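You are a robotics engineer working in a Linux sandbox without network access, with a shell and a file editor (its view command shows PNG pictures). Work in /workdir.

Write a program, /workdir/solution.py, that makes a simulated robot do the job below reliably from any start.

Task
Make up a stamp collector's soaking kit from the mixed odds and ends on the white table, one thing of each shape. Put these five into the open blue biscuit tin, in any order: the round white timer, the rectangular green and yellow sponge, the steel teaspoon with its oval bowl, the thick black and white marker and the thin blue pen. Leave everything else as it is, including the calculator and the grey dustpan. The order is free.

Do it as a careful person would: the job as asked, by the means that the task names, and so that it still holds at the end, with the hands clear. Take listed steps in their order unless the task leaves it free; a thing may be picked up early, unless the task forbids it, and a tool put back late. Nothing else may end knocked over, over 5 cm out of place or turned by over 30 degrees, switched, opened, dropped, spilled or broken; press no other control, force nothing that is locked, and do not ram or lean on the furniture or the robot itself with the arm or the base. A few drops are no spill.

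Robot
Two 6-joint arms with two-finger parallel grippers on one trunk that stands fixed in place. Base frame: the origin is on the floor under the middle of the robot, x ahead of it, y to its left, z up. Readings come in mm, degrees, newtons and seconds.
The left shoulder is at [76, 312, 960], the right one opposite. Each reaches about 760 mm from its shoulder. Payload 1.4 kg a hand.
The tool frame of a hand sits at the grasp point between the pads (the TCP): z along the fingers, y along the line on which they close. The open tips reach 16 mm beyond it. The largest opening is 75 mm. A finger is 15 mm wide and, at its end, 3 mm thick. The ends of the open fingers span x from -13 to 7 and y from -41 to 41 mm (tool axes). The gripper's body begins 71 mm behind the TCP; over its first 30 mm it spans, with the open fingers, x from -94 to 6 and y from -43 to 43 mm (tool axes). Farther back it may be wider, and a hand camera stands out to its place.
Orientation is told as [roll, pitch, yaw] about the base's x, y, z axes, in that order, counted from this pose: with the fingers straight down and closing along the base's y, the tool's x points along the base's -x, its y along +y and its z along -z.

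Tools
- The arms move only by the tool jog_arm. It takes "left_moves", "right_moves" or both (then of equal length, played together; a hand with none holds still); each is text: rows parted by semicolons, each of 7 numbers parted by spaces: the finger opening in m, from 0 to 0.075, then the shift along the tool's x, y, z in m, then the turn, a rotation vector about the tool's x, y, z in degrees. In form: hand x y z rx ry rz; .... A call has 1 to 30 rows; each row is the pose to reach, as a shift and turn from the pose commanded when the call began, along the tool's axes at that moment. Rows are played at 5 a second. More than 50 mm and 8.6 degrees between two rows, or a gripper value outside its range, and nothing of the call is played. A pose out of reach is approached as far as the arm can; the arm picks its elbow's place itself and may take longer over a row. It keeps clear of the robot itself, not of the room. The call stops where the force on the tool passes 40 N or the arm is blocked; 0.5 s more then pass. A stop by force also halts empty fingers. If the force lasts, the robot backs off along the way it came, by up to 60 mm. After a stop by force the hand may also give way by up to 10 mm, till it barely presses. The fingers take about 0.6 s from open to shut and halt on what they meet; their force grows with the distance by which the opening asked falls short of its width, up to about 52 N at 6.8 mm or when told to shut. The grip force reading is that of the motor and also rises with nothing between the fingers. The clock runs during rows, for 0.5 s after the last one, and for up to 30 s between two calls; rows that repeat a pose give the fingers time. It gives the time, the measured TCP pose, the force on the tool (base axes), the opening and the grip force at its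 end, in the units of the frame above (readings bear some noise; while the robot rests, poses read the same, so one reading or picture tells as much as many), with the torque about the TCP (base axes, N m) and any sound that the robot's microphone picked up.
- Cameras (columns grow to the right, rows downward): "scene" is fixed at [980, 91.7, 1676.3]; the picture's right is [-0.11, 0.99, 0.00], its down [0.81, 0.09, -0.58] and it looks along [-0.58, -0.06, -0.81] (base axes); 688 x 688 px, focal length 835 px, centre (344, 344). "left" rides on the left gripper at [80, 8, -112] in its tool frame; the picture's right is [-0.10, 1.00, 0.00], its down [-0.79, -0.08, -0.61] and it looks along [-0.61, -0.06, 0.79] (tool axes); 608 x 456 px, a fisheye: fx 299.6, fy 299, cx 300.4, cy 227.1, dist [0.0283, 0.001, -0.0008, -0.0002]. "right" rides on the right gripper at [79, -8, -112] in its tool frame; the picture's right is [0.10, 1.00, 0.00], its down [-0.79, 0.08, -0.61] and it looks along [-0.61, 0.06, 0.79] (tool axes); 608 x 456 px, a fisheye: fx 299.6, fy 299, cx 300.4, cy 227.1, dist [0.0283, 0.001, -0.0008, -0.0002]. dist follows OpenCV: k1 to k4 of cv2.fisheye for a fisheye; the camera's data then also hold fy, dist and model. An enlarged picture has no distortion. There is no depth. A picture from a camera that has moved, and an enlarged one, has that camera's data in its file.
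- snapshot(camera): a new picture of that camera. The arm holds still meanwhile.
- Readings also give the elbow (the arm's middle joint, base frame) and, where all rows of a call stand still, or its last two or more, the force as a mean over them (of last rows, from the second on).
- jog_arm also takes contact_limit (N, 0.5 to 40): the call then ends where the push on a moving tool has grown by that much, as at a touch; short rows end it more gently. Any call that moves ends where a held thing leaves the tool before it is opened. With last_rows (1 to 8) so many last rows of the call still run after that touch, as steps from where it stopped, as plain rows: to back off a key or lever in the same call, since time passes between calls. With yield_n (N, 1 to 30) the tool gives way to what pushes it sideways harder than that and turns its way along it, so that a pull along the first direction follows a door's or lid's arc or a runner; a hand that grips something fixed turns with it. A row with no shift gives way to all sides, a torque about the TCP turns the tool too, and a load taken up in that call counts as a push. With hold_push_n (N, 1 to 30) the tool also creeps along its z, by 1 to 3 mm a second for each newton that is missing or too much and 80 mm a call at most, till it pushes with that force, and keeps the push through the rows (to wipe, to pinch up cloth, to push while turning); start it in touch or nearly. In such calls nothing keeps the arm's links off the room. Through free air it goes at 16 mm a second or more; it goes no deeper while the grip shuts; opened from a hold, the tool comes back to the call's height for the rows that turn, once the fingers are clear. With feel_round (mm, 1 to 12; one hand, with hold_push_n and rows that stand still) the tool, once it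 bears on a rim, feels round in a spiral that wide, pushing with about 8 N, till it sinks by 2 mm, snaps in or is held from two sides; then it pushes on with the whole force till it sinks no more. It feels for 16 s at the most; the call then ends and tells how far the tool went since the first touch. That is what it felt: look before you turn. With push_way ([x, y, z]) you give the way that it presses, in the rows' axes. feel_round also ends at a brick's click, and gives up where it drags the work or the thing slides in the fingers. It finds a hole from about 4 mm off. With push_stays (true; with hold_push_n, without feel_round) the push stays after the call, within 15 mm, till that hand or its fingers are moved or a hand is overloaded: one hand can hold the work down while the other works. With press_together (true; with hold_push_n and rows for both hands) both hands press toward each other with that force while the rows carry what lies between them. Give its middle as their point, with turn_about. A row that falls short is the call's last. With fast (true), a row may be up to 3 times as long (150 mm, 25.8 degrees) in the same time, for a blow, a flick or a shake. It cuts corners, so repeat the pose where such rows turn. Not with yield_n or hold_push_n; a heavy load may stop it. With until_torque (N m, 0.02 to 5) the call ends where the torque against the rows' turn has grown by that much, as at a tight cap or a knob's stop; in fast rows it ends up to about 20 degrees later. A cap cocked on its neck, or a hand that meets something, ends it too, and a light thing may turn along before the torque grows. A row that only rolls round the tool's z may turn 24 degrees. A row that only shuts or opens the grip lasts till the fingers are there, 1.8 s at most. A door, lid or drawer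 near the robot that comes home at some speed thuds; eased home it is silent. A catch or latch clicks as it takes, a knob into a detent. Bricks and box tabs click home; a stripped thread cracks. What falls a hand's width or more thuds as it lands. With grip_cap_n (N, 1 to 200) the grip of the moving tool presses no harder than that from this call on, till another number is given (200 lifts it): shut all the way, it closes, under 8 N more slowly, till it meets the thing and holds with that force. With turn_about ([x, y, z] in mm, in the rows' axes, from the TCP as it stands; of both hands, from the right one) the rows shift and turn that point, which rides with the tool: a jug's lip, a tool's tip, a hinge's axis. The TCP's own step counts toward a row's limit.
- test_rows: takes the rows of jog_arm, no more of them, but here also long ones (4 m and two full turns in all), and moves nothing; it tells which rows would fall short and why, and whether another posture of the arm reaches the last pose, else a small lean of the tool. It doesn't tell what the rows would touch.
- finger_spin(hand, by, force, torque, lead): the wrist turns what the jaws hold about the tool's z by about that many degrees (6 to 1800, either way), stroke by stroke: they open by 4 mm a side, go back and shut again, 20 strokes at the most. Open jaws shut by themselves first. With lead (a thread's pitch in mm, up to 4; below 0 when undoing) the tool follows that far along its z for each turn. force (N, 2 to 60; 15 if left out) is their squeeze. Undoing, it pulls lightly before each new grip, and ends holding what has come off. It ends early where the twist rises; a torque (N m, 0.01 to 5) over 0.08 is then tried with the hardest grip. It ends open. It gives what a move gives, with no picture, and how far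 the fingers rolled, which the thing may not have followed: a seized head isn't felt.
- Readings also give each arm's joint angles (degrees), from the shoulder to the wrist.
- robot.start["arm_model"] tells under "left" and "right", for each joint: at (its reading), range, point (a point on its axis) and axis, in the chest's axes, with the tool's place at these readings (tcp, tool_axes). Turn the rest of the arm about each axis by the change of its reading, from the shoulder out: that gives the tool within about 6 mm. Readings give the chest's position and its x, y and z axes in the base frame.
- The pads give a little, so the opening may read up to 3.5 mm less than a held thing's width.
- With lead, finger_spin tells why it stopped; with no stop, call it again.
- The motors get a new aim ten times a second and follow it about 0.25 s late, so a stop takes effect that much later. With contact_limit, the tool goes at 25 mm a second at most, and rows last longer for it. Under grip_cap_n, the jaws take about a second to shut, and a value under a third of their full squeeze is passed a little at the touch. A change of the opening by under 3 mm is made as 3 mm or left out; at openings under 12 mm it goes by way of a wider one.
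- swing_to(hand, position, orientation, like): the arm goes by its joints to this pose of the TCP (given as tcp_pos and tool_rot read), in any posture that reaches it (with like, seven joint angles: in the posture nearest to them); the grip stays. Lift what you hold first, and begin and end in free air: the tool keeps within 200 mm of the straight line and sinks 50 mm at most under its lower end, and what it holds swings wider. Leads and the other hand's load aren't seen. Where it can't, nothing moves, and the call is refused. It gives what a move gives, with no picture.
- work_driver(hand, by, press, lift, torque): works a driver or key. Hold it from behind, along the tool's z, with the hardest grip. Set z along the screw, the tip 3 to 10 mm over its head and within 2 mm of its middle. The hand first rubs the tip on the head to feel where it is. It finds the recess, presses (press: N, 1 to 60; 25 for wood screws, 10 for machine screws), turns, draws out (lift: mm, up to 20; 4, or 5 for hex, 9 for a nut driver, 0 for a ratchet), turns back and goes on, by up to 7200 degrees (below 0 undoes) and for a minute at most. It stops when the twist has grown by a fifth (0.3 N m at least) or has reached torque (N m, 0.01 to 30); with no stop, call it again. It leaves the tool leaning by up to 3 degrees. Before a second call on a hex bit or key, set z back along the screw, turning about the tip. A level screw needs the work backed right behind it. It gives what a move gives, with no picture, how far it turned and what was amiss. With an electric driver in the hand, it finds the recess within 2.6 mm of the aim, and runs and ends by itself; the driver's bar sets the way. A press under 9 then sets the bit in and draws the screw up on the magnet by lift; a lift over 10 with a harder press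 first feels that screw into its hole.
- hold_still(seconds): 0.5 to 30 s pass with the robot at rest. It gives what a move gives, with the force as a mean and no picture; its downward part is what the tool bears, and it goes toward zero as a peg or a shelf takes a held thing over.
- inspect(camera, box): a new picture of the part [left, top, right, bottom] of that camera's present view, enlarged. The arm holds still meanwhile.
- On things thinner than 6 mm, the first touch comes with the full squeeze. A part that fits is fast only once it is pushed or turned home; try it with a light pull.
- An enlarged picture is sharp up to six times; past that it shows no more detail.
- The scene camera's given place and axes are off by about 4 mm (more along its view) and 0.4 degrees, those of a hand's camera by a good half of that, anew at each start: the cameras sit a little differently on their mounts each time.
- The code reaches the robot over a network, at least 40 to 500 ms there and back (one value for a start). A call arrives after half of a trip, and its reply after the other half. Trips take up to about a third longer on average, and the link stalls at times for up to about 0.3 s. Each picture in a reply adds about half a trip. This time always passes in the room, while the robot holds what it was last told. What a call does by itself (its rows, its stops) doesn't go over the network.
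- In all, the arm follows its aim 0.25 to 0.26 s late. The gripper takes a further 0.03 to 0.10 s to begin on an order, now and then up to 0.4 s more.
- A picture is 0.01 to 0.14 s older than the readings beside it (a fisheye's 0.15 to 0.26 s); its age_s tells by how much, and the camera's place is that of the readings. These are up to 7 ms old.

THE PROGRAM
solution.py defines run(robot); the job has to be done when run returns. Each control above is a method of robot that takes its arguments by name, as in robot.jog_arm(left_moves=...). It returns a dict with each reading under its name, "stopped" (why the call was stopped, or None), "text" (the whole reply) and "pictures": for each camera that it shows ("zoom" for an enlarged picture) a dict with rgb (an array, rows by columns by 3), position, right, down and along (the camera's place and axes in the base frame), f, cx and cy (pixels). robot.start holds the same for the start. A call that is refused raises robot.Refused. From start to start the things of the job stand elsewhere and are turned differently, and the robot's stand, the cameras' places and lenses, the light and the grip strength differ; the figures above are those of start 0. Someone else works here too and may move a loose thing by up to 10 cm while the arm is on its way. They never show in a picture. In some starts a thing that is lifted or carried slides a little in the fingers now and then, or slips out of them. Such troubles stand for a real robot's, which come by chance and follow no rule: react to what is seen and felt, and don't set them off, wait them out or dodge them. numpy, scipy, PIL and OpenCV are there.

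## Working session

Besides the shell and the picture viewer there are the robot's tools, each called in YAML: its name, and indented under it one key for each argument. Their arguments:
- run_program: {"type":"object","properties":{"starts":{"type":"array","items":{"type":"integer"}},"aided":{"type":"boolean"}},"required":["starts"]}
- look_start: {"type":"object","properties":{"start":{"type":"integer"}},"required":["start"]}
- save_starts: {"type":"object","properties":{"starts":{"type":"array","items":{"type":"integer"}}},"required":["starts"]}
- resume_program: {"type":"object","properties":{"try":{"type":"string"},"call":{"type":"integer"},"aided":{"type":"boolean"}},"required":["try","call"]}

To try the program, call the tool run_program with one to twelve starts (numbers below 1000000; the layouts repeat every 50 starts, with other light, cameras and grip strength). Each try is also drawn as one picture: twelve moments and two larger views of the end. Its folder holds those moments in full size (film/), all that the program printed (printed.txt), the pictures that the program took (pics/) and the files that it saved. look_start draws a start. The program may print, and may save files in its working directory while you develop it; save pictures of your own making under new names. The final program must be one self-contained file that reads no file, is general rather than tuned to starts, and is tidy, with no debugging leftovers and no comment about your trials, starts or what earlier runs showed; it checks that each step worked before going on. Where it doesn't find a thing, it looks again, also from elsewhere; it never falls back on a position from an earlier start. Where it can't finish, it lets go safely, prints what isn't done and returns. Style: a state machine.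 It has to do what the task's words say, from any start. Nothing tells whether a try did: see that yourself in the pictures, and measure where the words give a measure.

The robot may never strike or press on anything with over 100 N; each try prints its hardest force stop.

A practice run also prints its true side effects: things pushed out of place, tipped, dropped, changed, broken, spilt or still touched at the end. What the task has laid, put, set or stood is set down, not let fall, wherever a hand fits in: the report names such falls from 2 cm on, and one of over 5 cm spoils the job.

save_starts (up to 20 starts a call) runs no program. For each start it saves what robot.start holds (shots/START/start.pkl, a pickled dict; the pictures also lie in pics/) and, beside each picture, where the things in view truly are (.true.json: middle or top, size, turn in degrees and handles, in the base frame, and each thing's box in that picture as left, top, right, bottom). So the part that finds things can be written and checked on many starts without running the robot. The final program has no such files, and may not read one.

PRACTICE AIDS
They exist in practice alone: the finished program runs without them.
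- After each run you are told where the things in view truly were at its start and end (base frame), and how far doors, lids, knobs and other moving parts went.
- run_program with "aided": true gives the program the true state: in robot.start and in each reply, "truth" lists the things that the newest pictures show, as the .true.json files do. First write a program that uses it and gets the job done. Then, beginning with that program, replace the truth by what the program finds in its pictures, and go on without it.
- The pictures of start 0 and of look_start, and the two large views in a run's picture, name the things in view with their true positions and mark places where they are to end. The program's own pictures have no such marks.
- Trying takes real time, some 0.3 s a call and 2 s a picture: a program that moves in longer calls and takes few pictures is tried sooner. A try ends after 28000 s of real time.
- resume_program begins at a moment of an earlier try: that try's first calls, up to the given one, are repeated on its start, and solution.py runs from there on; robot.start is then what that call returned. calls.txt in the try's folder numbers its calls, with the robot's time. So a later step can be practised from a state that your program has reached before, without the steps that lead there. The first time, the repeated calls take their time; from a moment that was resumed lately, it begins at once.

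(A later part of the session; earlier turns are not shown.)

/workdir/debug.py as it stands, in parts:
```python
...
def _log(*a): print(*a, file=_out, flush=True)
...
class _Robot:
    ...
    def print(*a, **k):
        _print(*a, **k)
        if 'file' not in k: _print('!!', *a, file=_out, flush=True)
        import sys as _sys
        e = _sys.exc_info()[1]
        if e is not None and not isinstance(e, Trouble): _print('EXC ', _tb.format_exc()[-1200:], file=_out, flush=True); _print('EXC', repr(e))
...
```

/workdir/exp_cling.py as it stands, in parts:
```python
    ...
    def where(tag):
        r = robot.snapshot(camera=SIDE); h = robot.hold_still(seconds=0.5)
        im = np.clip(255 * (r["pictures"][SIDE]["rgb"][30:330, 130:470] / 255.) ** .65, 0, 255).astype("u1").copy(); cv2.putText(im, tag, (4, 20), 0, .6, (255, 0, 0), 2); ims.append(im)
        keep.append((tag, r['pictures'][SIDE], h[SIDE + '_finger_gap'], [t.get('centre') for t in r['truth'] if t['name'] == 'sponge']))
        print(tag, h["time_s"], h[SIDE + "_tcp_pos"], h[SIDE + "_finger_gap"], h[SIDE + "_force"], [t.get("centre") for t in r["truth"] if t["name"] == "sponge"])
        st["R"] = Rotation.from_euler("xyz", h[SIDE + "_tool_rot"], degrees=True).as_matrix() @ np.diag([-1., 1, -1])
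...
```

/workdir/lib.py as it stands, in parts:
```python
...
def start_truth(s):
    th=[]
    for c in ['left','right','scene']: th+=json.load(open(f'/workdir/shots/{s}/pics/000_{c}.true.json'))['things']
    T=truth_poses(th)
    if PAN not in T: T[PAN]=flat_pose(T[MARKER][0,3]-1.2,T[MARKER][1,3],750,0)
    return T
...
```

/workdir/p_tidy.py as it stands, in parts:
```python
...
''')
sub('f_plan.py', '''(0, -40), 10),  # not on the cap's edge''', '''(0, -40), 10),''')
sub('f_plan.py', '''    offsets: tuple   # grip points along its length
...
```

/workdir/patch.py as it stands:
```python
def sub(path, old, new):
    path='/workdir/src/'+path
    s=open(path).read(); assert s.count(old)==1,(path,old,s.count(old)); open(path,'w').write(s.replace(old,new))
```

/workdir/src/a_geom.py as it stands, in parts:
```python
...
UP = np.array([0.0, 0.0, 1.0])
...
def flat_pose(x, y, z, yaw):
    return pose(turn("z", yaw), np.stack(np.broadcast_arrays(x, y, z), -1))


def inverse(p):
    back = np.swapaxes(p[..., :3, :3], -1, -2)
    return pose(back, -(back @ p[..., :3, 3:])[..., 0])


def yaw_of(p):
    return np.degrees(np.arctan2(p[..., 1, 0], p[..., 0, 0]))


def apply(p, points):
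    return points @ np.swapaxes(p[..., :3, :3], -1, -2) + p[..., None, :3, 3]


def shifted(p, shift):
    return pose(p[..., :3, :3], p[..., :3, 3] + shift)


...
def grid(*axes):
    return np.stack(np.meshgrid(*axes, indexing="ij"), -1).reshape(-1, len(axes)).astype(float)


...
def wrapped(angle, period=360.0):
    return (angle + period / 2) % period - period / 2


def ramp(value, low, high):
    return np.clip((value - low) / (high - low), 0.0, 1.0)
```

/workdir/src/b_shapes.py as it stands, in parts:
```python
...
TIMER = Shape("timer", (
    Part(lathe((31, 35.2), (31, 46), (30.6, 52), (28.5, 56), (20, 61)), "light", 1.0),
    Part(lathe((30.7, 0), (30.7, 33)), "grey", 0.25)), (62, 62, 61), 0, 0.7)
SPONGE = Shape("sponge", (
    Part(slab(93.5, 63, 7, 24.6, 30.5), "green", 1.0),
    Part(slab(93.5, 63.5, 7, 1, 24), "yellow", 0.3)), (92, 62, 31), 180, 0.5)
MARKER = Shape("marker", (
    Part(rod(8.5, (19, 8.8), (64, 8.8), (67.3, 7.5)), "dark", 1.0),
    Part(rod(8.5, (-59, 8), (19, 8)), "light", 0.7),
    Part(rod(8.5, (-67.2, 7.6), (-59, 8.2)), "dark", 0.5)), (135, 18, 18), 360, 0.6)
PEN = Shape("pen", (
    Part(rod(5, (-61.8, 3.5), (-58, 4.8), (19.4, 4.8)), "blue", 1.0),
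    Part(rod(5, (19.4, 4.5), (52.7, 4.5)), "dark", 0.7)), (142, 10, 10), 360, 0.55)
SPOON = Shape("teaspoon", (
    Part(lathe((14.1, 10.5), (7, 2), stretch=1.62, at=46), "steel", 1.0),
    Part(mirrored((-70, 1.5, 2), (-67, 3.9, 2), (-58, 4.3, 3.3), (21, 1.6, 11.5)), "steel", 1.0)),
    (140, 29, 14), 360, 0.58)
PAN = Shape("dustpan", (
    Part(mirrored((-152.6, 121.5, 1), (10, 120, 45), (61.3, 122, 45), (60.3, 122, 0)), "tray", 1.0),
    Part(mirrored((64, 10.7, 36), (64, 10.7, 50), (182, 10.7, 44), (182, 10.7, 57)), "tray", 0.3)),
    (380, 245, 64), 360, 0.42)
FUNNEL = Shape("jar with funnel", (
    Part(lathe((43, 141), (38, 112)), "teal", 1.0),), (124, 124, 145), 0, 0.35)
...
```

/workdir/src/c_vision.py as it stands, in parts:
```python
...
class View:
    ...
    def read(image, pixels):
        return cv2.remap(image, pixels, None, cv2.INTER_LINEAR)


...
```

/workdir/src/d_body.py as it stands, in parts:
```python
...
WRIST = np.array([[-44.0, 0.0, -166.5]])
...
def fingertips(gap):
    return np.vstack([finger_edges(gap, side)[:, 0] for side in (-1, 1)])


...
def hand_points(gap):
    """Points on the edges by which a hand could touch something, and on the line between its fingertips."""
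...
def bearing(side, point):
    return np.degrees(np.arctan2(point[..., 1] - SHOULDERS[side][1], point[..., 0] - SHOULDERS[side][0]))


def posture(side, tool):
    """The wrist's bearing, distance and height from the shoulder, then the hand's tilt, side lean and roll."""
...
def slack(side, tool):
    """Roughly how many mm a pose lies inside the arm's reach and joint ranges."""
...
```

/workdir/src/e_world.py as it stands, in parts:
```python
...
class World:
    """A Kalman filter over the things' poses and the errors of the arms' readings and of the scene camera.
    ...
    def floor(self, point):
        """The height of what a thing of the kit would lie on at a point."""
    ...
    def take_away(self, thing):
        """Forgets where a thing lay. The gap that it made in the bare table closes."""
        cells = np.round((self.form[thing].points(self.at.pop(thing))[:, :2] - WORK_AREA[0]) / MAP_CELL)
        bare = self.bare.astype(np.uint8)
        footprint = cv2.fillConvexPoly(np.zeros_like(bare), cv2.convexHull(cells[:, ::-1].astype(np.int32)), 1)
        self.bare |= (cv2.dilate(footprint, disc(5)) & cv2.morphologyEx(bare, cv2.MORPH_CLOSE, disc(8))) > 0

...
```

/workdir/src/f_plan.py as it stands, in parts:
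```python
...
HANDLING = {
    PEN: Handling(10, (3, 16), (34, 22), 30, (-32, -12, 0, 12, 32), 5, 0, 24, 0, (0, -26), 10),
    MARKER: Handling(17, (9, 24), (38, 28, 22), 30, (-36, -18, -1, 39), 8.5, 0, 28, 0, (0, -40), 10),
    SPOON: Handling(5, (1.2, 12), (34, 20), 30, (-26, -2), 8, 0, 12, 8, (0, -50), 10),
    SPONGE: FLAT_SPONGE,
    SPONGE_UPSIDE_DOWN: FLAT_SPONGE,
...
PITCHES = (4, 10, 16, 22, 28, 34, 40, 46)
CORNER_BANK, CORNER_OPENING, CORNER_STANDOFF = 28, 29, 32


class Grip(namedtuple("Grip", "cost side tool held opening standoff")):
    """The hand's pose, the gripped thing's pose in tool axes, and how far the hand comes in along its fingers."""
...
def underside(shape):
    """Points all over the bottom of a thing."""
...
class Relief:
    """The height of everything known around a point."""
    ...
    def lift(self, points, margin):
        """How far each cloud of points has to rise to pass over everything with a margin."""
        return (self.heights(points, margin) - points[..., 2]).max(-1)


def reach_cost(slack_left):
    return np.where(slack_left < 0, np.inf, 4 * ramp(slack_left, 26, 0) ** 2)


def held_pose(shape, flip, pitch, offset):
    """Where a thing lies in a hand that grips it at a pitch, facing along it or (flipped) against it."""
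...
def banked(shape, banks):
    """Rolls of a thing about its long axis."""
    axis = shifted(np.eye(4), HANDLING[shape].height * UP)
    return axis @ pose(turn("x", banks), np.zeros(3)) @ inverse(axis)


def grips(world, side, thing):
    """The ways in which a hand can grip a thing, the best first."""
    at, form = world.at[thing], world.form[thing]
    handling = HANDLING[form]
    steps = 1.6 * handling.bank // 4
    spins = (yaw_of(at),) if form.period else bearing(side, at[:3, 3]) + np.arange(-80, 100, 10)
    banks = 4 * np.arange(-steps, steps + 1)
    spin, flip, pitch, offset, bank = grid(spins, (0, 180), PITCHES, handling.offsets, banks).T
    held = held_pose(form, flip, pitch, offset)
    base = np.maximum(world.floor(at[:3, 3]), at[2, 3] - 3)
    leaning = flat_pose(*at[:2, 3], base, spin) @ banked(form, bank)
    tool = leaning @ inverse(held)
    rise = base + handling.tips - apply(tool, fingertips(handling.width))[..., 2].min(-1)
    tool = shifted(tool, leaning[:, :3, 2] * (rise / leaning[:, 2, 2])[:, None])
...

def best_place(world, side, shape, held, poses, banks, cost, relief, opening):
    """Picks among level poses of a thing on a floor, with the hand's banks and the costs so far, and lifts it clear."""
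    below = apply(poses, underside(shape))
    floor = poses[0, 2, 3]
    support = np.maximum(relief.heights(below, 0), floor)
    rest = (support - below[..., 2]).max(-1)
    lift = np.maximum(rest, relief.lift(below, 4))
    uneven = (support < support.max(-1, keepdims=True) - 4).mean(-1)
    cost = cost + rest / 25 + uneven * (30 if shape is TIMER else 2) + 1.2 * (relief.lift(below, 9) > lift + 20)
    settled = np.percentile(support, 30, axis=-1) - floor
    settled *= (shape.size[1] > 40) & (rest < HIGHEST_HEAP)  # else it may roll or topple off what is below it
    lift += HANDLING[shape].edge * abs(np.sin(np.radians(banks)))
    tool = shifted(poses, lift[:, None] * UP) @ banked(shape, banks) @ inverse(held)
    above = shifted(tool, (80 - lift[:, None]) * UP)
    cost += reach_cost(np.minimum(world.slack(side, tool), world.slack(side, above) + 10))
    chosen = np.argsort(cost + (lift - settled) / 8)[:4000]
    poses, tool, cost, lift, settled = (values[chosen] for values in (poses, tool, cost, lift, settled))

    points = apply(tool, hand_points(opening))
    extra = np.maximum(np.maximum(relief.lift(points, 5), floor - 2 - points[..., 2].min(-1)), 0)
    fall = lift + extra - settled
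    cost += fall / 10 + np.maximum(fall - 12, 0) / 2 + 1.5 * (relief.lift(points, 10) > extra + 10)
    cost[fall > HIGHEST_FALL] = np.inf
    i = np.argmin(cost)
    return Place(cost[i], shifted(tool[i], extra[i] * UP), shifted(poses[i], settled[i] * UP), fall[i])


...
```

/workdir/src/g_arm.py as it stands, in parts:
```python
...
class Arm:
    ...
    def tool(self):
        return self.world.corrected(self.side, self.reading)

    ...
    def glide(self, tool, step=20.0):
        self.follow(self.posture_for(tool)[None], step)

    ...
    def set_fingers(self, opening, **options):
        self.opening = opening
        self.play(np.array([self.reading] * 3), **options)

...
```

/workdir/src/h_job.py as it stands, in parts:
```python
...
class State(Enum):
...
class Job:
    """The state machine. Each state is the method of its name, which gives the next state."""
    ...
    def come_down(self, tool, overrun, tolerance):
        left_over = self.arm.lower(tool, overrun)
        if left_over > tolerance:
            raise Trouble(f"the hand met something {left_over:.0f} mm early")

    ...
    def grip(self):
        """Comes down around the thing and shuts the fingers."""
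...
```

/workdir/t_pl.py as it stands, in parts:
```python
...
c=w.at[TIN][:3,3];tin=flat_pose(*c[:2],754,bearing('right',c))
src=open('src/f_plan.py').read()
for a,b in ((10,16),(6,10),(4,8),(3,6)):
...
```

```bash
cd /workdir && cat > t_marker.py <<'EOF'
from lib import *
def true_world(s,without=(SPOON,PEN,SPONGE)):
    w=World(); T=start_truth(s)
    w.at={k:v for k,v in T.items() if k not in without}
    return w
def desc(g,w):
    at=w.at[MARKER]; lie=g.tool@g.held
    return '%s c%.1f bank %3.0f pitch %2.0f off %3.0f open %2.0f so %2.0f skew %3.0f slack %2.0f'%(g.side[0],g.cost,np.degrees(np.arcsin(g.tool[2,1])),np.degrees(np.arcsin(abs(g.held[0,2]))),inverse(g.held)[0,3],g.opening,g.standoff,wrapped(yaw_of(lie)-yaw_of(at)),w.slack(g.side,g.tool))
if __name__=='__main__':
  for s in (map(int,sys.argv[1:]) if sys.argv[1:] else range(50)):
    w=true_world(s); at=w.at[MARKER]; q=inverse(w.at[PAN])@at
    t0=time.time(); gs=sorted(grips(w,'left',MARKER)+grips(w,'right',MARKER),key=lambda g:g.cost); dt=time.time()-t0
    o='%2d m %s inpan %s yaw %4.0f r %.0f rel %3.0f | '%(s,at[:2,3].round(),q[:2,3].round(),wrapped(yaw_of(q),180),np.hypot(at[0,3]-60,at[1,3]-300),wrapped(yaw_of(at)-bearing('left',at[:3,3]),180))+(desc(gs[0],w) if gs else 'NONE')
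    if gs and abs(gs[0].tool[2,1])>.3:
        del w.at[TIMER]; gs=sorted(grips(w,'left',MARKER)+grips(w,'right',MARKER),key=lambda g:g.cost); o+=' || '+desc(gs[0],w)
    print(o,'%.1fs'%dt,flush=True)
EOF
python3 t_marker.py
```

```text
 0 m [571. 220.] inpan [1. 0.] yaw  -90 r 517 rel -81 | l c0.6 bank   4 pitch 10 off  -2 open 38 so  0 skew   0 slack 29 0.2s
 1 m [651. 139.] inpan [1. 0.] yaw  -90 r 613 rel -75 | l c3.6 bank  28 pitch  4 off  -2 open 38 so  0 skew   0 slack 24 || l c2.4 bank  20 pitch 28 off  -5 open 38 so  0 skew   0 slack 20 0.1s
 2 m [612. 170.] inpan [1. 0.] yaw  -90 r 567 rel -77 | l c1.6 bank  16 pitch  4 off  -2 open 38 so  0 skew   0 slack 23 0.2s
 3 m [595. 170.] inpan [1. 0.] yaw  -90 r 551 rel -76 | l c1.2 bank  12 pitch  4 off  -2 open 38 so  0 skew   0 slack 22 0.2s
 4 m [585. 120.] inpan [1. 0.] yaw  -90 r 555 rel -71 | l c1.5 bank  16 pitch  4 off  -2 open 38 so  0 skew   0 slack 30 0.2s
 5 m [651. 126.] inpan [1. 0.] yaw  -90 r 616 rel -74 | l c3.8 bank  28 pitch  4 off  -2 open 38 so  0 skew   0 slack 20 || l c2.5 bank  20 pitch 34 off  -5 open 38 so  0 skew   0 slack 21 0.1s
 6 m [598. 120.] inpan [1. 0.] yaw  -90 r 568 rel -72 | l c1.9 bank  16 pitch  4 off  -2 open 38 so  0 skew   0 slack 18 0.2s
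 7 m [651. 122.] inpan [1. 0.] yaw  -90 r 617 rel -73 | l c3.9 bank  28 pitch  4 off  -2 open 38 so  0 skew   0 slack 18 || l c2.6 bank  20 pitch 34 off  -5 open 38 so  0 skew   0 slack 20 0.1s
 8 m [669. 120.] inpan [1. 0.] yaw  -90 r 635 rel -74 | l c5.1 bank  32 pitch 10 off  -2 open 38 so  0 skew   0 slack 26 || l c3.4 bank  24 pitch 34 off  -5 open 38 so  0 skew   0 slack 18 0.1s
 9 m [669. 170.] inpan [1. 0.] yaw  -90 r 623 rel -78 | l c4.0 bank  28 pitch  4 off  -2 open 38 so  0 skew   0 slack 18 || l c3.0 bank  24 pitch 28 off  -5 open 38 so  0 skew   0 slack 23 0.2s
10 m [618. 120.] inpan [1. 0.] yaw  -90 r 587 rel -72 | l c2.7 bank  20 pitch  4 off  -2 open 38 so  0 skew   0 slack 16 || l c1.5 bank  16 pitch 22 off  -4 open 38 so  0 skew   0 slack 26 0.1s
11 m [561. 120.] inpan [1. 0.] yaw  -90 r 533 rel -70 | l c1.0 bank   8 pitch  4 off  -2 open 38 so  0 skew   0 slack 20 0.2s
12 m [601. 125.] inpan [1. 0.] yaw  -90 r 569 rel -72 | l c1.9 bank  16 pitch  4 off  -2 open 38 so  0 skew   0 slack 18 0.1s
13 m [638. 120.] inpan [1. 0.] yaw  -90 r 606 rel -73 | l c3.4 bank  24 pitch 10 off  -2 open 38 so  0 skew   0 slack 24 || l c2.1 bank  20 pitch 22 off  -4 open 38 so  0 skew   0 slack 23 0.1s
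14 m [651. 127.] inpan [1. 0.] yaw  -90 r 616 rel -74 | l c3.8 bank  28 pitch  4 off  -2 open 38 so  0 skew   0 slack 20 || l c2.5 bank  20 pitch 34 off  -5 open 38 so  0 skew   0 slack 21 0.1s
15 m [573. 120.] inpan [1. 0.] yaw  -90 r 544 rel -71 | l c1.1 bank  12 pitch  4 off  -2 open 38 so  0 skew   0 slack 25 0.2s
16 m [584. 120.] inpan [1. 0.] yaw  -90 r 554 rel -71 | l c1.5 bank  16 pitch  4 off  -2 open 38 so  0 skew   0 slack 31 0.2s
17 m [607. 170.] inpan [1. 0.] yaw  -90 r 562 rel -77 | l c1.6 bank  16 pitch  4 off  -2 open 38 so  0 skew   0 slack 28 0.2s
18 m [515. 120.] inpan [1. 0.] yaw  -90 r 489 rel -68 | l c0.4 bank   0 pitch 10 off  -2 open 38 so  0 skew   0 slack 40 0.2s
19 m [671. 120.] inpan [1. 0.] yaw  -90 r 637 rel -74 | l c5.1 bank  32 pitch 10 off  -2 open 38 so  0 skew   0 slack 24 || l c3.5 bank  28 pitch 22 off  -4 open 38 so  0 skew   0 slack 24 0.1s
20 m [679. 170.] inpan [1. 0.] yaw  -90 r 633 rel -78 | l c4.6 bank  32 pitch  4 off  -2 open 38 so  0 skew   0 slack 24 || l c3.6 bank  28 pitch 22 off  -4 open 38 so  0 skew   0 slack 27 0.1s
21 m [551. 123.] inpan [1. 0.] yaw  -90 r 522 rel -70 | l c0.5 bank   4 pitch 10 off  -2 open 38 so  0 skew   0 slack 24 0.2s
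22 m [601. 130.] inpan [1. 0.] yaw  -90 r 567 rel -73 | l c1.8 bank  16 pitch  4 off  -2 open 38 so  0 skew   0 slack 20 0.2s
23 m [651.  94.] inpan [1. 0.] yaw  -90 r 626 rel -71 | l c4.5 bank  28 pitch 10 off  -2 open 38 so  0 skew   0 slack 18 || l c2.8 bank  24 pitch 28 off  -5 open 38 so  0 skew   0 slack 26 0.1s
24 m [601. 122.] inpan [1. 0.] yaw  -90 r 570 rel -72 | l c2.1 bank  16 pitch  4 off  -2 open 38 so  0 skew   0 slack 16 0.2s
25 m [620. 170.] inpan [1. 0.] yaw  -90 r 575 rel -77 | l c2.1 bank  20 pitch  4 off  -2 open 38 so  0 skew   0 slack 32 || l c1.4 bank  12 pitch 28 off  -5 open 38 so  0 skew   0 slack 21 0.1s
26 m [596. 120.] inpan [1. 0.] yaw  -90 r 566 rel -71 | l c1.7 bank  16 pitch  4 off  -2 open 38 so  0 skew   0 slack 20 0.2s
27 m [581. 170.] inpan [1. 0.] yaw  -90 r 537 rel -76 | l c1.1 bank   8 pitch  4 off  -2 open 38 so  0 skew   0 slack 19 0.2s
28 m [597. 170.] inpan [1. 0.] yaw  -90 r 553 rel -76 | l c1.3 bank  12 pitch  4 off  -2 open 38 so  0 skew   0 slack 20 0.2s
29 m [619. 120.] inpan [1. 0.] yaw  -90 r 587 rel -72 | l c2.7 bank  20 pitch 10 off  -2 open 38 so  0 skew   0 slack 26 || l c1.5 bank  16 pitch 22 off  -4 open 38 so  0 skew   0 slack 25 0.2s
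30 m [665. 170.] inpan [1. 0.] yaw  -90 r 619 rel -78 | l c3.7 bank  28 pitch  4 off  -2 open 38 so  0 skew   0 slack 22 || l c2.8 bank  24 pitch 22 off  -4 open 38 so  0 skew   0 slack 24 0.2s
31 m [605. 120.] inpan [1. 0.] yaw  -90 r 574 rel -72 | l c2.1 bank  20 pitch  4 off  -2 open 38 so  0 skew   0 slack 28 || l c1.1 bank  12 pitch 22 off  -4 open 38 so  0 skew   0 slack 22 0.2s
32 m [590. 170.] inpan [1. 0.] yaw  -90 r 546 rel -76 | l c1.1 bank  12 pitch  4 off  -2 open 38 so  0 skew   0 slack 27 0.2s
33 m [637. 220.] inpan [1. 0.] yaw  -90 r 583 rel -82 | l c2.2 bank  20 pitch  4 off  -2 open 38 so  0 skew   0 slack 29 || l c1.7 bank  16 pitch 22 off  -4 open 38 so  0 skew   0 slack 23 0.1s
34 m [644. 170.] inpan [1. 0.] yaw  -90 r 598 rel -77 | l c2.8 bank  24 pitch  4 off  -2 open 38 so  0 skew   0 slack 26 || l c2.1 bank  20 pitch 16 off  -3 open 38 so  0 skew   0 slack 23 0.1s
35 m [601. 180.] inpan [1. 0.] yaw  -90 r 554 rel -77 | l c1.4 bank  12 pitch  4 off  -2 open 38 so  0 skew   0 slack 20 0.2s
36 m [606. 220.] inpan [1. 0.] yaw  -90 r 552 rel -82 | l c1.2 bank  12 pitch  4 off  -2 open 38 so  0 skew   0 slack 25 0.2s
37 m [716. 170.] inpan [1. 0.] yaw  -90 r 669 rel -79 | l c7.2 bank  40 pitch  4 off  -2 open 38 so  0 skew   0 slack 17 || l c5.7 bank  36 pitch 22 off  -4 open 38 so  0 skew   0 slack 21 0.1s
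38 m [665. 170.] inpan [1. 0.] yaw  -90 r 619 rel -78 | l c3.7 bank  28 pitch  4 off  -2 open 38 so  0 skew   0 slack 22 || l c2.8 bank  24 pitch 22 off  -4 open 38 so  0 skew   0 slack 24 0.1s
39 m [570. 170.] inpan [1. 0.] yaw  -90 r 527 rel -76 | l c0.8 bank   4 pitch 10 off  -2 open 38 so  0 skew   0 slack 20 0.2s
40 m [615. 120.] inpan [1. 0.] yaw  -90 r 584 rel -72 | l c2.4 bank  20 pitch  4 off  -2 open 38 so  0 skew   0 slack 19 || l c1.4 bank  12 pitch 34 off  -5 open 38 so  0 skew   0 slack 23 0.2s
41 m [590. 220.] inpan [1. 0.] yaw  -90 r 536 rel -81 | l c1.0 bank   8 pitch  4 off  -2 open 38 so  0 skew   0 slack 23 0.2s
42 m [689. 120.] inpan [1. 0.] yaw  -90 r 654 rel -74 | l c6.2 bank  36 pitch 10 off  -2 open 38 so  0 skew   0 slack 22 || l c4.5 bank  32 pitch 22 off  -4 open 38 so  0 skew   0 slack 22 0.1s
43 m [630. 120.] inpan [1. 0.] yaw  -90 r 598 rel -72 | l c2.9 bank  24 pitch  4 off  -2 open 38 so  0 skew   0 slack 21 || l c1.8 bank  16 pitch 28 off  -5 open 38 so  0 skew   0 slack 20 0.1s
44 m [595. 170.] inpan [1. 0.] yaw  -90 r 551 rel -76 | l c1.2 bank  12 pitch  4 off  -2 open 38 so  0 skew   0 slack 22 0.2s
45 m [714. 170.] inpan [1. 0.] yaw  -90 r 667 rel -79 | l c7.0 bank  40 pitch  4 off  -2 open 38 so  0 skew   0 slack 19 || l c5.6 bank  36 pitch 22 off  -4 open 38 so  0 skew   0 slack 23 0.1s
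46 m [651. 197.] inpan [1. 0.] yaw  -90 r 600 rel -80 | l c2.9 bank  24 pitch  4 off  -2 open 38 so  0 skew   0 slack 26 || l c2.1 bank  20 pitch 22 off  -4 open 38 so  0 skew   0 slack 25 0.1s
47 m [665. 170.] inpan [1. 0.] yaw  -90 r 619 rel -78 | l c3.7 bank  28 pitch  4 off  -2 open 38 so  0 skew   0 slack 22 || l c2.8 bank  24 pitch 22 off  -4 open 38 so  0 skew   0 slack 24 0.1s
48 m [551. 129.] inpan [1. 0.] yaw  -90 r 520 rel -71 | l c0.5 bank   4 pitch 10 off  -2 open 38 so  0 skew   0 slack 26 0.2s
49 m [616. 120.] inpan [1. 0.] yaw  -90 r 585 rel -72 | l c2.5 bank  20 pitch  4 off  -2 open 38 so  0 skew   0 slack 18 || l c1.5 bank  16 pitch 22 off  -4 open 38 so  0 skew   0 slack 28 0.2s
```

```bash
cd /workdir && cat > p.py <<'EOF'
from patch import sub
sub('f_plan.py','''CORNER_BANK, CORNER_OPENING, CORNER_STANDOFF = 28, 29, 32
''','''CORNER_BANKS, CORNER_OPENING, CORNER_STANDOFF = (28, 60), 29, 32
SKEWS = (-42, -28, 28, 42)  # a rod may be gripped askew: it swings into line as the fingers close
FINGER_WIDTH = 20.0
''')
EOF
python3 - <<'EOF'
import sys; sys.path.insert(0,'/workdir')
from lib import *
for s in (37,42,45,20,8):
    T=start_truth(s)
    print(s,{k.name:(inverse(T[PAN])@v)[:2,3].round() for k,v in T.items()}, T[PAN][:2,3].round())
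F=np.array([start_truth(s)[FUNNEL][:2,3] for s in range(50) if FUNNEL in start_truth(s)]);print(F.min(0),F.max(0))
EOF
```

```text
37 {'timer': array([-60.,  60.]), 'biscuit tin': array([ -24., -257.]), 'sponge': array([-77., -45.]), 'marker': array([1., 0.]), 'teaspoon': array([-237., -368.]), 'pen': array([ -99., -581.]), 'dustpan': array([0., 0.])} [715. 170.]
42 {'timer': array([-60.,  60.]), 'biscuit tin': array([   0., -270.]), 'sponge': array([-77., -45.]), 'marker': array([1., 0.]), 'teaspoon': array([-223., -241.]), 'pen': array([ -14., -398.]), 'dustpan': array([0., 0.])} [688. 120.]
45 {'timer': array([-60.,  60.]), 'biscuit tin': array([ -15., -294.]), 'sponge': array([-77., -45.]), 'marker': array([1., 0.]), 'teaspoon': array([-240., -240.]), 'pen': array([-213., -408.]), 'dustpan': array([0., 0.])} [713. 170.]
20 {'timer': array([-60.,  60.]), 'biscuit tin': array([  27., -261.]), 'sponge': array([-77., -45.]), 'marker': array([1., 0.]), 'teaspoon': array([-209., -269.]), 'pen': array([-158., -437.]), 'dustpan': array([0., 0.])} [678. 170.]
8 {'timer': array([-60.,  60.]), 'biscuit tin': array([ -56., -278.]), 'sponge': array([-77., -45.]), 'marker': array([1., 0.]), 'teaspoon': array([-198., -285.]), 'pen': array([-218., -447.]), 'dustpan': array([0., 0.])} [668. 120.]
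[ 677. -320.] [ 677. -320.]
```

```bash
cd /workdir && cat > p.py <<'EOF'
from patch import sub
sub('f_plan.py','''CORNER_BANK, CORNER_OPENING, CORNER_STANDOFF = 28, 29, 32
''','''CORNER_BANKS, CORNER_OPENING, CORNER_STANDOFF = range(28, 61, 4), 29, 32
SKEWS, FINGER_WIDTH = (-40, -25, 25, 40), 20.0
STEEP = 32  # fingers that are banked more than this may roll a rod away

# How the fingers come to a thing: how wide open, how far lengthwise, how far askew and how banked.
Style = namedtuple("Style", "price opening standoff skew banks")
''')
s=open('src/f_plan.py').read()
a=s.index('def grips(world, side, thing):'); b=s.index('def best_place(')
s=s[:a]+'''def styles(shape):
    """A rod can also be taken out of a corner, or be gripped askew: it swings into line as the fingers close."""
    handling = HANDLING[shape]
    usual, steps = handling.openings[0], int(1.6 * handling.bank // 4)
    banks = range(-4 * steps, 4 * steps + 1, 4)
    found = [Style((usual - opening) / 6, opening, 0, 0, banks) for opening in handling.openings]
    if shape in (PEN, MARKER):
        found.append(Style(3.5, CORNER_OPENING, CORNER_STANDOFF, 0, np.outer((-1, 1), CORNER_BANKS).ravel()))
        for skew in SKEWS:
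            opening = (usual + FINGER_WIDTH * abs(np.sin(np.radians(skew)))) / np.cos(np.radians(skew))
            found.append(Style(abs(skew) / 10, opening, 0, skew, range(-24, 25, 4)))
    return found


def grips_in_style(world, side, thing, style, relief):
    at, form = world.at[thing], world.form[thing]
    handling = HANDLING[form]
    spins = (yaw_of(at),) if form.period else bearing(side, at[:3, 3]) + np.arange(-80, 100, 10)
    spin, flip, pitch, offset, bank = grid(spins, (0, 180), PITCHES, handling.offsets, style.banks).T
    held = held_pose(form, flip, pitch, offset)
    base = np.maximum(world.floor(at[:3, 3]), at[2, 3] - 3)
    in_line = flat_pose(*at[:2, 3], base, spin) @ flat_pose(offset, 0, 0, style.skew) @ flat_pose(-offset, 0, 0, 0)
    leaning = in_line @ banked(form, bank)
    tool = leaning @ inverse(held)
    rise = base + handling.tips - apply(tool, fingertips(handling.width))[..., 2].min(-1)
    tool = shifted(tool, leaning[:, :3, 2] * (rise / leaning[:, 2, 2])[:, None])

    cost = style.price + reach_cost(world.slack(side, tool)) + 3 * (bank / max(handling.bank, 12)) ** 2
    cost += (offset / 28) ** 2 + ((pitch - 16) / 30) ** 2 + (posture(side, tool)[:, 5] / 110) ** 2
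    cost += 4 * ramp(abs(bank), STEEP, STEEP + 6)
    failures = sum(np.linalg.norm(apply(tool - failed, WRIST), axis=(1, 2)) < 30 for failed in world.failed_grips)
    cost += np.maximum(failures - 1, 0)  # one failure may be chance
    if style.skew:
        cost[relief.lift(apply(in_line, underside(form)), 7) > 0] = np.inf
    tool, held, cost = (values[np.isfinite(cost)] for values in (tool, held, cost))

    hand = hand_points(style.opening)
    if style.standoff:  # into a corner the fingers feel their way
        hand = np.vstack([hand - style.standoff * UP, hand[hand[:, 2] < -style.standoff]])
    points = apply(tool, hand)
    for margin, price in ((0, np.inf), (2, 4.0), (4, 3.0), (7, 1.5), (12, 0.7)):
        cost += np.where(relief.lift(points, margin) > 1 - margin / 2, price, 0.0)
    return [Grip(cost[i], side, tool[i], held[i], style.opening, style.standoff)
            for i in np.flatnonzero(np.isfinite(cost))]


def grips(world, side, thing):
    """The ways in which a hand can grip a thing, the best first."""
    relief = Relief(world, world.at[thing][:3, 3], 280.0, 1.0, without=thing)
    found = [grip for style in styles(world.form[thing]) for grip in grips_in_style(world, side, thing, style, relief)]
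    return sorted(found, key=lambda grip: grip.cost)


'''+s[b:]
open('src/f_plan.py','w').write(s)
EOF
python3 p.py && python3 t_marker.py 1 8 19 20 23 37 42 45 && cat > t_wall.py <<'EOF'
from t_marker import *
for s in map(int,sys.argv[1:]):
  for x in (20,35,50):
    for y in (-50,0,50):
        w=true_world(s,(SPOON,PEN,SPONGE,TIMER)); w.at[MARKER]=shifted(w.at[MARKER],np.array([x,y,0]))
        gs=sorted(grips(w,'left',MARKER)+grips(w,'right',MARKER),key=lambda g:g.cost)
        print(s,x,y,w.at[MARKER][:2,3].round(),desc(gs[0],w) if gs else 'NONE', posture(gs[0].side,gs[0].tool).round() if gs else '')
EOF
python3 t_wall.py 45 42 20 0
```

```text
 1 m [651. 139.] inpan [1. 0.] yaw  -90 r 613 rel -75 | l c3.6 bank  28 pitch  4 off  -2 open 38 so  0 skew   0 slack 24 || l c2.4 bank  20 pitch 28 off  -5 open 38 so  0 skew   0 slack 20 0.3s
 8 m [669. 120.] inpan [1. 0.] yaw  -90 r 635 rel -74 | l c5.1 bank  32 pitch 10 off  -2 open 38 so  0 skew   0 slack 26 || l c3.4 bank  24 pitch 34 off  -5 open 38 so  0 skew   0 slack 18 0.2s
19 m [671. 120.] inpan [1. 0.] yaw  -90 r 637 rel -74 | l c5.1 bank  32 pitch 10 off  -2 open 38 so  0 skew   0 slack 24 || l c3.5 bank  28 pitch 22 off  -4 open 38 so  0 skew   0 slack 24 0.2s
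20 m [679. 170.] inpan [1. 0.] yaw  -90 r 633 rel -78 | l c4.6 bank  32 pitch  4 off  -2 open 38 so  0 skew   0 slack 24 || l c3.6 bank  28 pitch 22 off  -4 open 38 so  0 skew   0 slack 27 0.2s
23 m [651.  94.] inpan [1. 0.] yaw  -90 r 626 rel -71 | l c4.5 bank  28 pitch 10 off  -2 open 38 so  0 skew   0 slack 18 || l c2.8 bank  24 pitch 28 off  -5 open 38 so  0 skew   0 slack 26 0.2s
37 m [716. 170.] inpan [1. 0.] yaw  -90 r 669 rel -79 | l c10.2 bank  36 pitch 10 off  -2 open 38 so  0 skew   0 slack 11 || l c6.6 bank  32 pitch 28 off  -5 open 38 so  0 skew   0 slack  8 0.2s
42 m [689. 120.] inpan [1. 0.] yaw  -90 r 654 rel -74 | l c7.2 bank  32 pitch 10 off  -2 open 38 so  0 skew   0 slack  7 || l c4.5 bank  32 pitch 22 off  -4 open 38 so  0 skew   0 slack 22 0.2s
45 m [714. 170.] inpan [1. 0.] yaw  -90 r 667 rel -79 | l c9.8 bank  36 pitch 10 off  -2 open 38 so  0 skew   0 slack 13 || l c6.2 bank  32 pitch 28 off  -5 open 38 so  0 skew   0 slack 10 0.2s
45 20 -50 [734. 120.] l c12.8 bank  40 pitch 28 off -22 open 38 so  0 skew   0 slack 14 [-12. 569. -58.  44. -20. -80.]
45 20 0 [734. 170.] l c11.7 bank  36 pitch 28 off  -5 open 38 so  0 skew   0 slack  5 [ -9. 574. -51.  39. -23. -82.]
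45 20 50 [734. 220.] l c10.7 bank  36 pitch 22 off  -4 open 38 so  0 skew   0 slack  9 [ -6. 568. -48.  38. -19. -85.]
45 35 -50 [749. 120.] l c17.2 bank  48 pitch 28 off  -5 open 29 so 32 skew   0 slack 20 [-14. 569. -75.  52. -17. -80.]
45 35 0 [749. 170.] l c16.1 bank  44 pitch 22 off  -4 open 29 so 32 skew   0 slack 16 [-11. 569. -64.  46. -14. -82.]
45 35 50 [749. 220.] l c15.6 bank  44 pitch 22 off  -4 open 29 so 32 skew   0 slack 22 [ -6. 562. -64.  45. -18. -86.]
45 50 -50 [764. 120.] l c19.8 bank  52 pitch 28 off  -5 open 29 so 32 skew   0 slack 16 [-14. 575. -84.  55. -17. -81.]
45 50 0 [764. 170.] l c18.9 bank  48 pitch 16 off -20 open 29 so 32 skew   0 slack 14 [-11. 574. -72.  49.  -8. -83.]
45 50 50 [764. 220.] l c17.9 bank  48 pitch 16 off  -3 open 29 so 32 skew   0 slack 19 [ -7. 569. -72.  49. -10. -85.]
42 20 -50 [709.  70.] l c10.3 bank  36 pitch 34 off  -5 open 38 so  0 skew   0 slack 12 [-17. 571. -55.  43. -23. -75.]
42 20 0 [709. 120.] l c8.7 bank  32 pitch 34 off -22 open 38 so  0 skew   0 slack 11 [-10. 565. -49.  37. -28. -80.]
42 20 50 [709. 170.] l c7.6 bank  32 pitch 28 off  -5 open 38 so  0 skew   0 slack 15 [ -9. 560. -44.  36. -23. -82.]
42 35 -50 [724.  70.] l c15.8 bank  44 pitch 28 off  -5 open 29 so 32 skew   0 slack 19 [-19. 568. -66.  49. -14. -76.]
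42 35 0 [724. 120.] l c13.8 bank  36 pitch 28 off -22 open 29 so 32 skew   0 slack 10 [-12. 570. -51.  40. -21. -80.]
42 35 50 [724. 170.] l c12.6 bank  36 pitch 28 off  -5 open 29 so 32 skew   0 slack 15 [ -9. 564. -51.  39. -23. -82.]
42 50 -50 [739.  70.] l c19.2 bank  52 pitch 22 off  -4 open 29 so 32 skew   0 slack 22 [-21. 569. -82.  55.  -5. -77.]
42 50 0 [739. 120.] l c17.6 bank  48 pitch 16 off  -3 open 29 so 32 skew   0 slack 22 [-18. 566. -72.  50.  -3. -78.]
42 50 50 [739. 170.] l c17.6 bank  48 pitch 16 off  -3 open 29 so 32 skew   0 slack 35 [-13. 553. -72.  50.  -6. -81.]
20 20 -50 [699. 120.] l c7.3 bank  32 pitch 34 off  -5 open 38 so  0 skew   0 slack 19 [-12. 558. -49.  38. -27. -78.]
20 20 0 [699. 170.] l c6.8 bank  32 pitch 22 off  -4 open 38 so  0 skew   0 slack 23 [-11. 551. -41.  35. -16. -80.]
20 20 50 [699. 220.] l c6.7 bank  32 pitch 16 off  -3 open 38 so  0 skew   0 slack 27 [ -8. 546. -40.  34. -12. -83.]
20 35 -50 [714. 120.] l c11.8 bank  32 pitch 28 off -22 open 29 so 32 skew   0 slack  5 [-12. 571. -44.  37. -21. -79.]
20 35 0 [714. 170.] l c10.4 bank  32 pitch 28 off  -5 open 29 so 32 skew   0 slack 10 [ -9. 565. -44.  35. -23. -82.]
20 35 50 [714. 220.] l c9.7 bank  32 pitch 22 off  -4 open 29 so 32 skew   0 slack 14 [ -6. 559. -41.  34. -19. -85.]
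20 50 -50 [729. 120.] l c17.5 bank  48 pitch 16 off  -3 open 29 so 32 skew   0 slack 31 [-18. 557. -72.  50.  -2. -78.]
20 50 0 [729. 170.] l c17.6 bank  48 pitch 16 off  -3 open 29 so 32 skew   0 slack 45 [-13. 543. -72.  50.  -6. -81.]
20 50 50 [729. 220.] l c17.6 bank  48 pitch 16 off  -3 open 29 so 32 skew   0 slack 53 [ -8. 534. -72.  49. -10. -85.]
0 20 -50 [591. 170.] l c3.4 bank  12 pitch 10 off  -2 open 28 so  0 skew   0 slack 34 [-16. 513. -20.  14.  -6. -74.]
0 20 0 [591. 220.] l c3.5 bank  12 pitch 10 off  -2 open 28 so  0 skew   0 slack 45 [-11. 502. -20.  14.  -8. -80.]
0 20 50 [591. 270.] l c3.6 bank  12 pitch 10 off  -2 open 28 so  0 skew   0 slack 50 [ -5. 495. -20.  13.  -9. -85.]
0 35 -50 [606. 170.] l c7.7 bank  28 pitch 16 off  -3 open 29 so 32 skew   0 slack 93 [-15. 475. -34.  31.  -9. -77.]
0 35 0 [606. 220.] l c7.8 bank  28 pitch 16 off  -3 open 29 so 32 skew   0 slack 102 [ -9. 465. -34.  30. -12. -82.]
0 35 50 [606. 270.] l c7.8 bank  28 pitch 16 off  -3 open 29 so 32 skew   0 slack 86 [ -3. 460. -34.  29. -15. -87.]
0 50 -50 [621. 170.] l c16.9 bank  36 pitch  4 off  -2 open 29 so 32 skew   0 slack 93 [-20. 481. -50.  36.   7. -74.]
0 50 0 [621. 220.] l c17.0 bank  36 pitch  4 off  -2 open 29 so 32 skew   0 slack 108 [-14. 467. -50.  36.   4. -79.]
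0 50 50 [621. 270.] l c17.1 bank  36 pitch  4 off  -2 open 29 so 32 skew   0 slack 96 [ -8. 458. -50.  36.   0. -84.]
```

```bash
cd /workdir && cat > t_skew.py <<'EOF'
from t_marker import *
for s in map(int,sys.argv[1:]):
  for wo in ((SPOON,PEN,SPONGE),(SPOON,PEN,SPONGE,TIMER)):
    w=true_world(s,wo); relief = Relief(w, w.at[MARKER][:3, 3], 280.0, 1.0, without=MARKER)
    print(s,'timer' if TIMER in w.at else 'no timer')
    for st in styles(MARKER):
        gs=sorted(grips_in_style(w,'left',MARKER,st,relief),key=lambda g:g.cost)
        print('   price %.1f'%st.price,desc(gs[0],w) if gs else 'NONE', posture(gs[0].side,gs[0].tool).round() if gs else '')
EOF
python3 t_skew.py 45 42
```

```text
45 timer
   price 0.0 l c9.8 bank  36 pitch 10 off  -2 open 38 so  0 skew   0 slack 13 [-15. 563. -48.  37.  -1. -78.]
   price 1.7 l c11.5 bank  36 pitch 10 off  -2 open 28 so  0 skew   0 slack 13 [-15. 563. -48.  37.  -1. -78.]
   price 2.7 l c12.5 bank  36 pitch 10 off  -2 open 22 so  0 skew   0 slack 13 [-15. 563. -48.  37.  -1. -78.]
   price 3.5 l c13.3 bank  36 pitch 10 off  -2 open 29 so 32 skew   0 slack 13 [-15. 563. -48.  37.  -1. -78.]
   price 4.0 NONE 
   price 2.5 NONE 
   price 2.5 NONE 
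   price 4.0 NONE 
45 no timer
   price 0.0 l c6.2 bank  32 pitch 28 off  -5 open 38 so  0 skew   0 slack 10 [ -9. 565. -44.  35. -23. -82.]
   price 1.7 l c7.8 bank  32 pitch 28 off  -5 open 28 so  0 skew   0 slack 10 [ -9. 565. -44.  35. -23. -82.]
   price 2.7 l c8.8 bank  32 pitch 28 off  -5 open 22 so  0 skew   0 slack 10 [ -9. 565. -44.  35. -23. -82.]
   price 3.5 l c9.7 bank  32 pitch 28 off  -5 open 29 so 32 skew   0 slack 10 [ -9. 565. -44.  35. -23. -82.]
   price 4.0 l c8.3 bank -24 pitch 46 off -12 open 66 so  0 skew -40 slack 18 [-15. 562. -53.  42.  32.  63.]
   price 2.5 NONE 
   price 2.5 l c7.1 bank  24 pitch 40 off  -6 open 51 so  0 skew  25 slack 15 [ -9. 566. -45.  41. -21. -57.]
   price 4.0 l c8.9 bank  20 pitch 46 off  33 open 66 so  0 skew  40 slack 19 [-13. 567. -50.  48. -14. -39.]
42 timer
   price 0.0 l c7.2 bank  32 pitch 10 off  -2 open 38 so  0 skew   0 slack  7 [-20. 565. -41.  33.   1. -73.]
   price 1.7 l c8.8 bank  32 pitch 10 off  -2 open 28 so  0 skew   0 slack  7 [-20. 565. -41.  33.   1. -73.]
   price 2.7 l c9.8 bank  32 pitch 10 off  -2 open 22 so  0 skew   0 slack  7 [-20. 565. -41.  33.   1. -73.]
   price 3.5 l c10.7 bank  32 pitch 10 off  -2 open 29 so 32 skew   0 slack  7 [-20. 565. -41.  33.   1. -73.]
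   price 4.0 NONE 
   price 2.5 NONE 
   price 2.5 NONE 
   price 4.0 NONE 
42 no timer
   price 0.0 l c4.5 bank  32 pitch 22 off  -4 open 38 so  0 skew   0 slack 22 [-16. 553. -41.  36. -13. -76.]
   price 1.7 l c6.2 bank  32 pitch 22 off  -4 open 28 so  0 skew   0 slack 22 [-16. 553. -41.  36. -13. -76.]
   price 2.7 l c7.2 bank  32 pitch 22 off  -4 open 22 so  0 skew   0 slack 22 [-16. 553. -41.  36. -13. -76.]
   price 3.5 l c8.0 bank  32 pitch 22 off  -4 open 29 so 32 skew   0 slack 22 [-16. 553. -41.  36. -13. -76.]
   price 4.0 l c7.8 bank -24 pitch 40 off -13 open 66 so  0 skew -40 slack 20 [-19. 556. -45.  37.  29.  68.]
   price 2.5 l c10.9 bank -24 pitch 34 off -32 open 51 so  0 skew -25 slack  1 [-17. 565. -38.  28.  31.  82.]
   price 2.5 l c5.2 bank  20 pitch 40 off  -6 open 51 so  0 skew  25 slack 19 [-14. 560. -41.  40. -20. -51.]
   price 4.0 l c8.1 bank  16 pitch 46 off  33 open 66 so  0 skew  40 slack 23 [-18. 563. -47.  47. -13. -33.]
```

```bash
cd /workdir && grep -n "" runs/047_start87/out.txt | sed 's/  */ /g' | cut -c1-230 | awk '/CHOOSE/{c++} {print}' | grep -n -B12 -A45 "grip marker left cost 7.0" | cut -d: -f2- | head -90
```

```text
 look#23 right +bisc0.95/0.4 +time0.99/1.0 +mark0.86/0.9 +pen0.92/0.4 +dust0.55/0.4 -teas0.34/0.3 err [ 0.7 -1.3 1.6 -2.5 -3. 3.5] TRUE tin [691.0, -87.0, 792.0]
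 place cost 8.3 fall 18 [ 2. 26. 0.] xyz [681. -69. 798.] post [50. 6. -7.] slack 19
[147] SET_DOWN sponge
 lower 1/0 14/16 22/16 13/16 12/16 11/12 8/7 4/4 3/4 8/3 -> left -5.0 lat(tool) [ 0.6 -0.6 -0.8] rot [ 0. 0.4 -0.2] F [-14.4, -4.9, 2.1] at [680. -69. 793.]
 fingers 75 -> 74.9 force 0.0 moved [0.2 0.3 0.3]
[158] SHED sponge
 hangs False lift 51 at z 754 0.37/0.3 0.00/0.7 0.38/0.3 0.00/0.7 0.38/0.3 0.00/0.9 0.37/0.3 0.00/0.9 TRUE [681.0, -59.0, 774.0]
[161] VERIFY sponge
 fingers 75.0 -> 74.9 force 0.0 moved [ 0.2 -0.7 0.6]
 look#24 right +bisc0.92/0.5 +spon0.88/0.5 +time0.99/1.0 +mark0.80/0.8 +pen0.50/0.5 +dust0.53/0.6 +teas0.63/0.4 err [ 0.7 -1.2 1.9 -2.1 -6. 2. ] TRUE tin [689.0, -84.0, 792.0]
[164] CHOOSE sponge
 travel miss [-0.5 1.1 -0. -2.5 1.2 -2.8] goal post [-40. 300. 230. 10. 0. 0.] slack 36 now [-40. 301. 233. 11. 1. 0.] J [-40.5, 4.1, 0.0, 90.1, 75.2, 88.9, -0.2]
128: grip marker left cost 7.0 RELAY xyz [710. 169. 773.] post [ 37. -1. -78.] slack 14 bank 36 open 38 standoff 0
[165] APPROACH marker
 travel miss [ 0. 0.1 0.4 0.2 2.1 -2.3] goal post [-15. 563. 46. 38. -2. -76.] slack 4 now [-15. 563. 48. 38. -2. -76.] J [14.8, 68.2, 0.0, 33.9, 39.8, 88.1, -76.1]
 look#25 left +bisc0.68/0.4 -time1.00/1.0 +mark0.91/1.0 +dust0.78/0.6 err [ 2. -0.3 -1.3 1.4 -7.4 -1.2] TRUE tin [689.0, -84.0, 792.0]
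[168] AIM marker
 lower 17/0 14/16 5/15 9/13 8/9 5/6 4/4 5/4 3/2 -> left -1.5 lat(tool) [-1.6 0.6 0.8] rot [-0.1 -0.3 -0. ] F [8.0, -0.8, 0.1] at [711. 167. 799.]
 look#26 left +time0.97/1.0 +mark0.82/0.8 +dust0.87/0.5 err [ 1.8 0.2 -1. 2.4 -4.5 -3.2] TRUE tin [689.0, -84.0, 792.0]
[178] GRIP marker
 lower 13/9 -0/4 4/4 2/4 1/4 -0/4 -> left 4.2 lat(tool) [-0.9 2.3 2.1] rot [-0.7 -0.2 0. ] F [1.4, 0.0, 2.9] at [713. 168. 778.]
 fingers 26 -> 26.5 force 0.1 moved [-1.2 0.4 -4.2]
 fingers 0.0 -> 0.0 force 28.6 moved [-4.3 0.9 -9.2]
[187] LIFT marker
!! lift, marker: not held: the fingers stand at 0 mm
[187] RECOVER marker
 fingers 0.0 -> 0.0 force 28.5 moved [0. 0. 0.]
 fingers 30 -> 29.9 force 0.0 moved [10. -1.2 10.2]
 fingers 75.0 -> 74.4 force 0.1 moved [ 0.3 -0.6 2.4]
 reloc marker [756. 168. 753.] was None 0.96/1.0 zoom
 look#27 left +bisc0.69/0.5 +time0.98/1.0 +dust0.83/0.7 +mark0.96/1.0 err [ 1.6 -0.1 -0.8 2.9 -5.5 -3.3] TRUE tin [689.0, -84.0, 792.0]
[194] CHOOSE marker
 grip timer left cost 0.4 RELAY xyz [653. 227. 776.] post [34. 0. 0.] slack 33 bank 0 open 75 standoff 0
[194] APPROACH timer
 travel miss [ 0.2 0. 0.5 -1.2 2.9 -0.3] goal post [ -6. 533. 61. 34. -1. 1.] slack 24 now [ -6. 535. 61. 34. -2. 1.] J [6.2, 57.2, 0.0, 51.2, 37.5, 88.2, 0.6]
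 look#28 left +bisc0.77/0.7 +time0.93/1.0 +mark0.59/0.5 +dust0.72/0.8 err [ 1.4 0.4 -1.1 4. -4.9 -4.5] TRUE tin [689.0, -84.0, 792.0]
[196] AIM timer
 lower 0/6 2/5 2/4 -1/4 5/4 -0/4 13/4 -> left -7.3 lat(tool) [ 2.4 -0.1 -1.6] rot [-0.1 0.6 -0. ] F [4.6, 0.6, 0.4] at [651. 227. 833.]
 look#29 left +bisc0.73/0.6 +time0.96/1.0 +mark0.70/0.4 +dust0.70/0.7 err [ 1.3 0.4 -1.1 4. -4.8 -3.4] TRUE tin [689.0, -84.0, 792.0]
[204] GRIP timer
 lower 7/16 17/16 14/14 9/8 4/5 6/4 4/3 -> left -1.5 lat(tool) [ 1.8 -0. -1.2] rot [-0. 0.6 -0.1] F [-11.8, 1.3, 1.6] at [651. 227. 774.]
 fingers 0.0 -> 61.1 force 30.6 moved [ 1.1 0.3 -0.3]
[212] LIFT timer
 held [ 0.1 2. -0.1 0.5 -0. 0.6] match 0.81 shown 0.62 n 7 gap 61.1
 look#30 left +bisc0.75/0.6 -mark0.55/0.3 +dust0.98/0.5 err [ 1.3 0.8 -0.9 3.9 -2.5 -4.8] TRUE tin [689.0, -84.0, 792.0]
[215] CARRY timer
 travel miss [-0.2 0.1 -0.4 1.5 -0.4 2.1] goal post [-40. 518. 18. 24. 27. 47.] slack 36 now [-40. 517. 16. 24. 27. 48.] J [40.1, 57.3, 0.0, 60.1, 38.7, 117.3, 47.8]
 held [0. 0. 0. 0. 0. 0.] match 0.58 shown 0.62 n 7 gap 61.1
 look#31 left +bisc0.84/0.3 -mark0.48/0.4 +dust0.85/0.5 err [ 2. 0.6 -1.1 7.5 0.9 0.1] TRUE tin [689.0, -84.0, 792.0]
 place cost 0.2 fall 0 RELAY xyz [519. -27. 773.] post [24. 28. 46.] slack 44
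[219] SET_DOWN timer
 lower 13/16 13/11 4/6 4/4 5/4 0/4 0/4 -> left 1.2 lat(tool) [-1.8 -2.2 1.3] rot [ 0.3 -0.4 -0.2] F [6.7, -7.3, 1.5] at [521. -29. 774.]
 fingers 75 -> 74.9 force 0.1 moved [ 0.8 -0. -2.9]
 fingers 75.0 -> 74.9 force 0.1 moved [ 0. 0.1 -0.1]
[228] VERIFY timer
 fingers 75.0 -> 74.9 force 0.0 moved [ 0.3 0.8 -0.4]
 look#32 left +bisc0.89/0.6 +time0.82/1.0 -mark0.53/0.4 +dust0.86/0.6 err [ 1.8 1.3 -1. 6.2 0.2 -2.4] TRUE tin [689.0, -84.0, 792.0]
[232] CHOOSE timer
```

```bash
cd /workdir && cp src_bak_047/f_plan.py src/f_plan.py && diff -r src src_bak_047 && cat > p.py <<'EOF'
from patch import sub
sub('f_plan.py','''CORNER_BANK, CORNER_OPENING, CORNER_STANDOFF = 28, 29, 32
''','''CORNER_BANK, CORNER_OPENING, CORNER_STANDOFF = 28, 29, 32
''')
sub('f_plan.py','''    steps = 1.6 * handling.bank // 4
''','''    steps = (2.2 if form is MARKER else 1.6) * handling.bank // 4
''')
EOF
python3 p.py
cat > x_bank.py <<'EOF'

def _true(job, tag):
    rep = job.robot.snapshot(camera=job.arm.side)
    t = [t for t in rep.get('truth', []) if t['name'] == 'marker pen']
    cv2.imwrite('x%03d_%s.jpg' % (_n[0], tag), rep['pictures'][job.arm.side]['rgb'][..., ::-1])
    _log('   TRUE', tag, t and (t[0]['centre'], t[0]['yaw']), 'tool', job.arm.tool[:3, 3], 'gap', job.arm.gap)
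def _grip(self):
    arm, grip, handling = self.arm, self.chosen_grip, HANDLING[self.form]
    lower_finger = (grip.opening - handling.width) / 2 * abs(grip.tool[2, 1])
    _true(self, 'aimed'); _log('   est', self.world.at[MARKER][:3, 3])
    self.come_down(grip.tool, 0.0 if handling.tips else 4.0, 9.0 + lower_finger)
    _true(self, 'down')
    if lower_finger > handling.tips + 2:
        arm.set_fingers(handling.width + 9)
        _true(self, 'narrow')
        arm.glide(shifted(grip.tool, -3 * UP))
        _true(self, 'glide')
    self.world.take_away(self.thing)
    arm.set_fingers(0.0, grip_cap_n=handling.force)
    _true(self, 'shut')
    return State.DONE
Job.grip = _grip
EOF
python3 mk_resume.py 047_start87 25 x_bank.py; sed -n 160,168p runs/047_start87/calls.txt
```

```text
160 211.2 s jog_arm
161 211.3 s snapshot
162 213.3 s jog_arm
163 214.3 s jog_arm
164 214.4 s snapshot
165 221.0 s jog_arm
166 226.0 s jog_arm
167 226.9 s jog_arm
168 227.0 s snapshot
```

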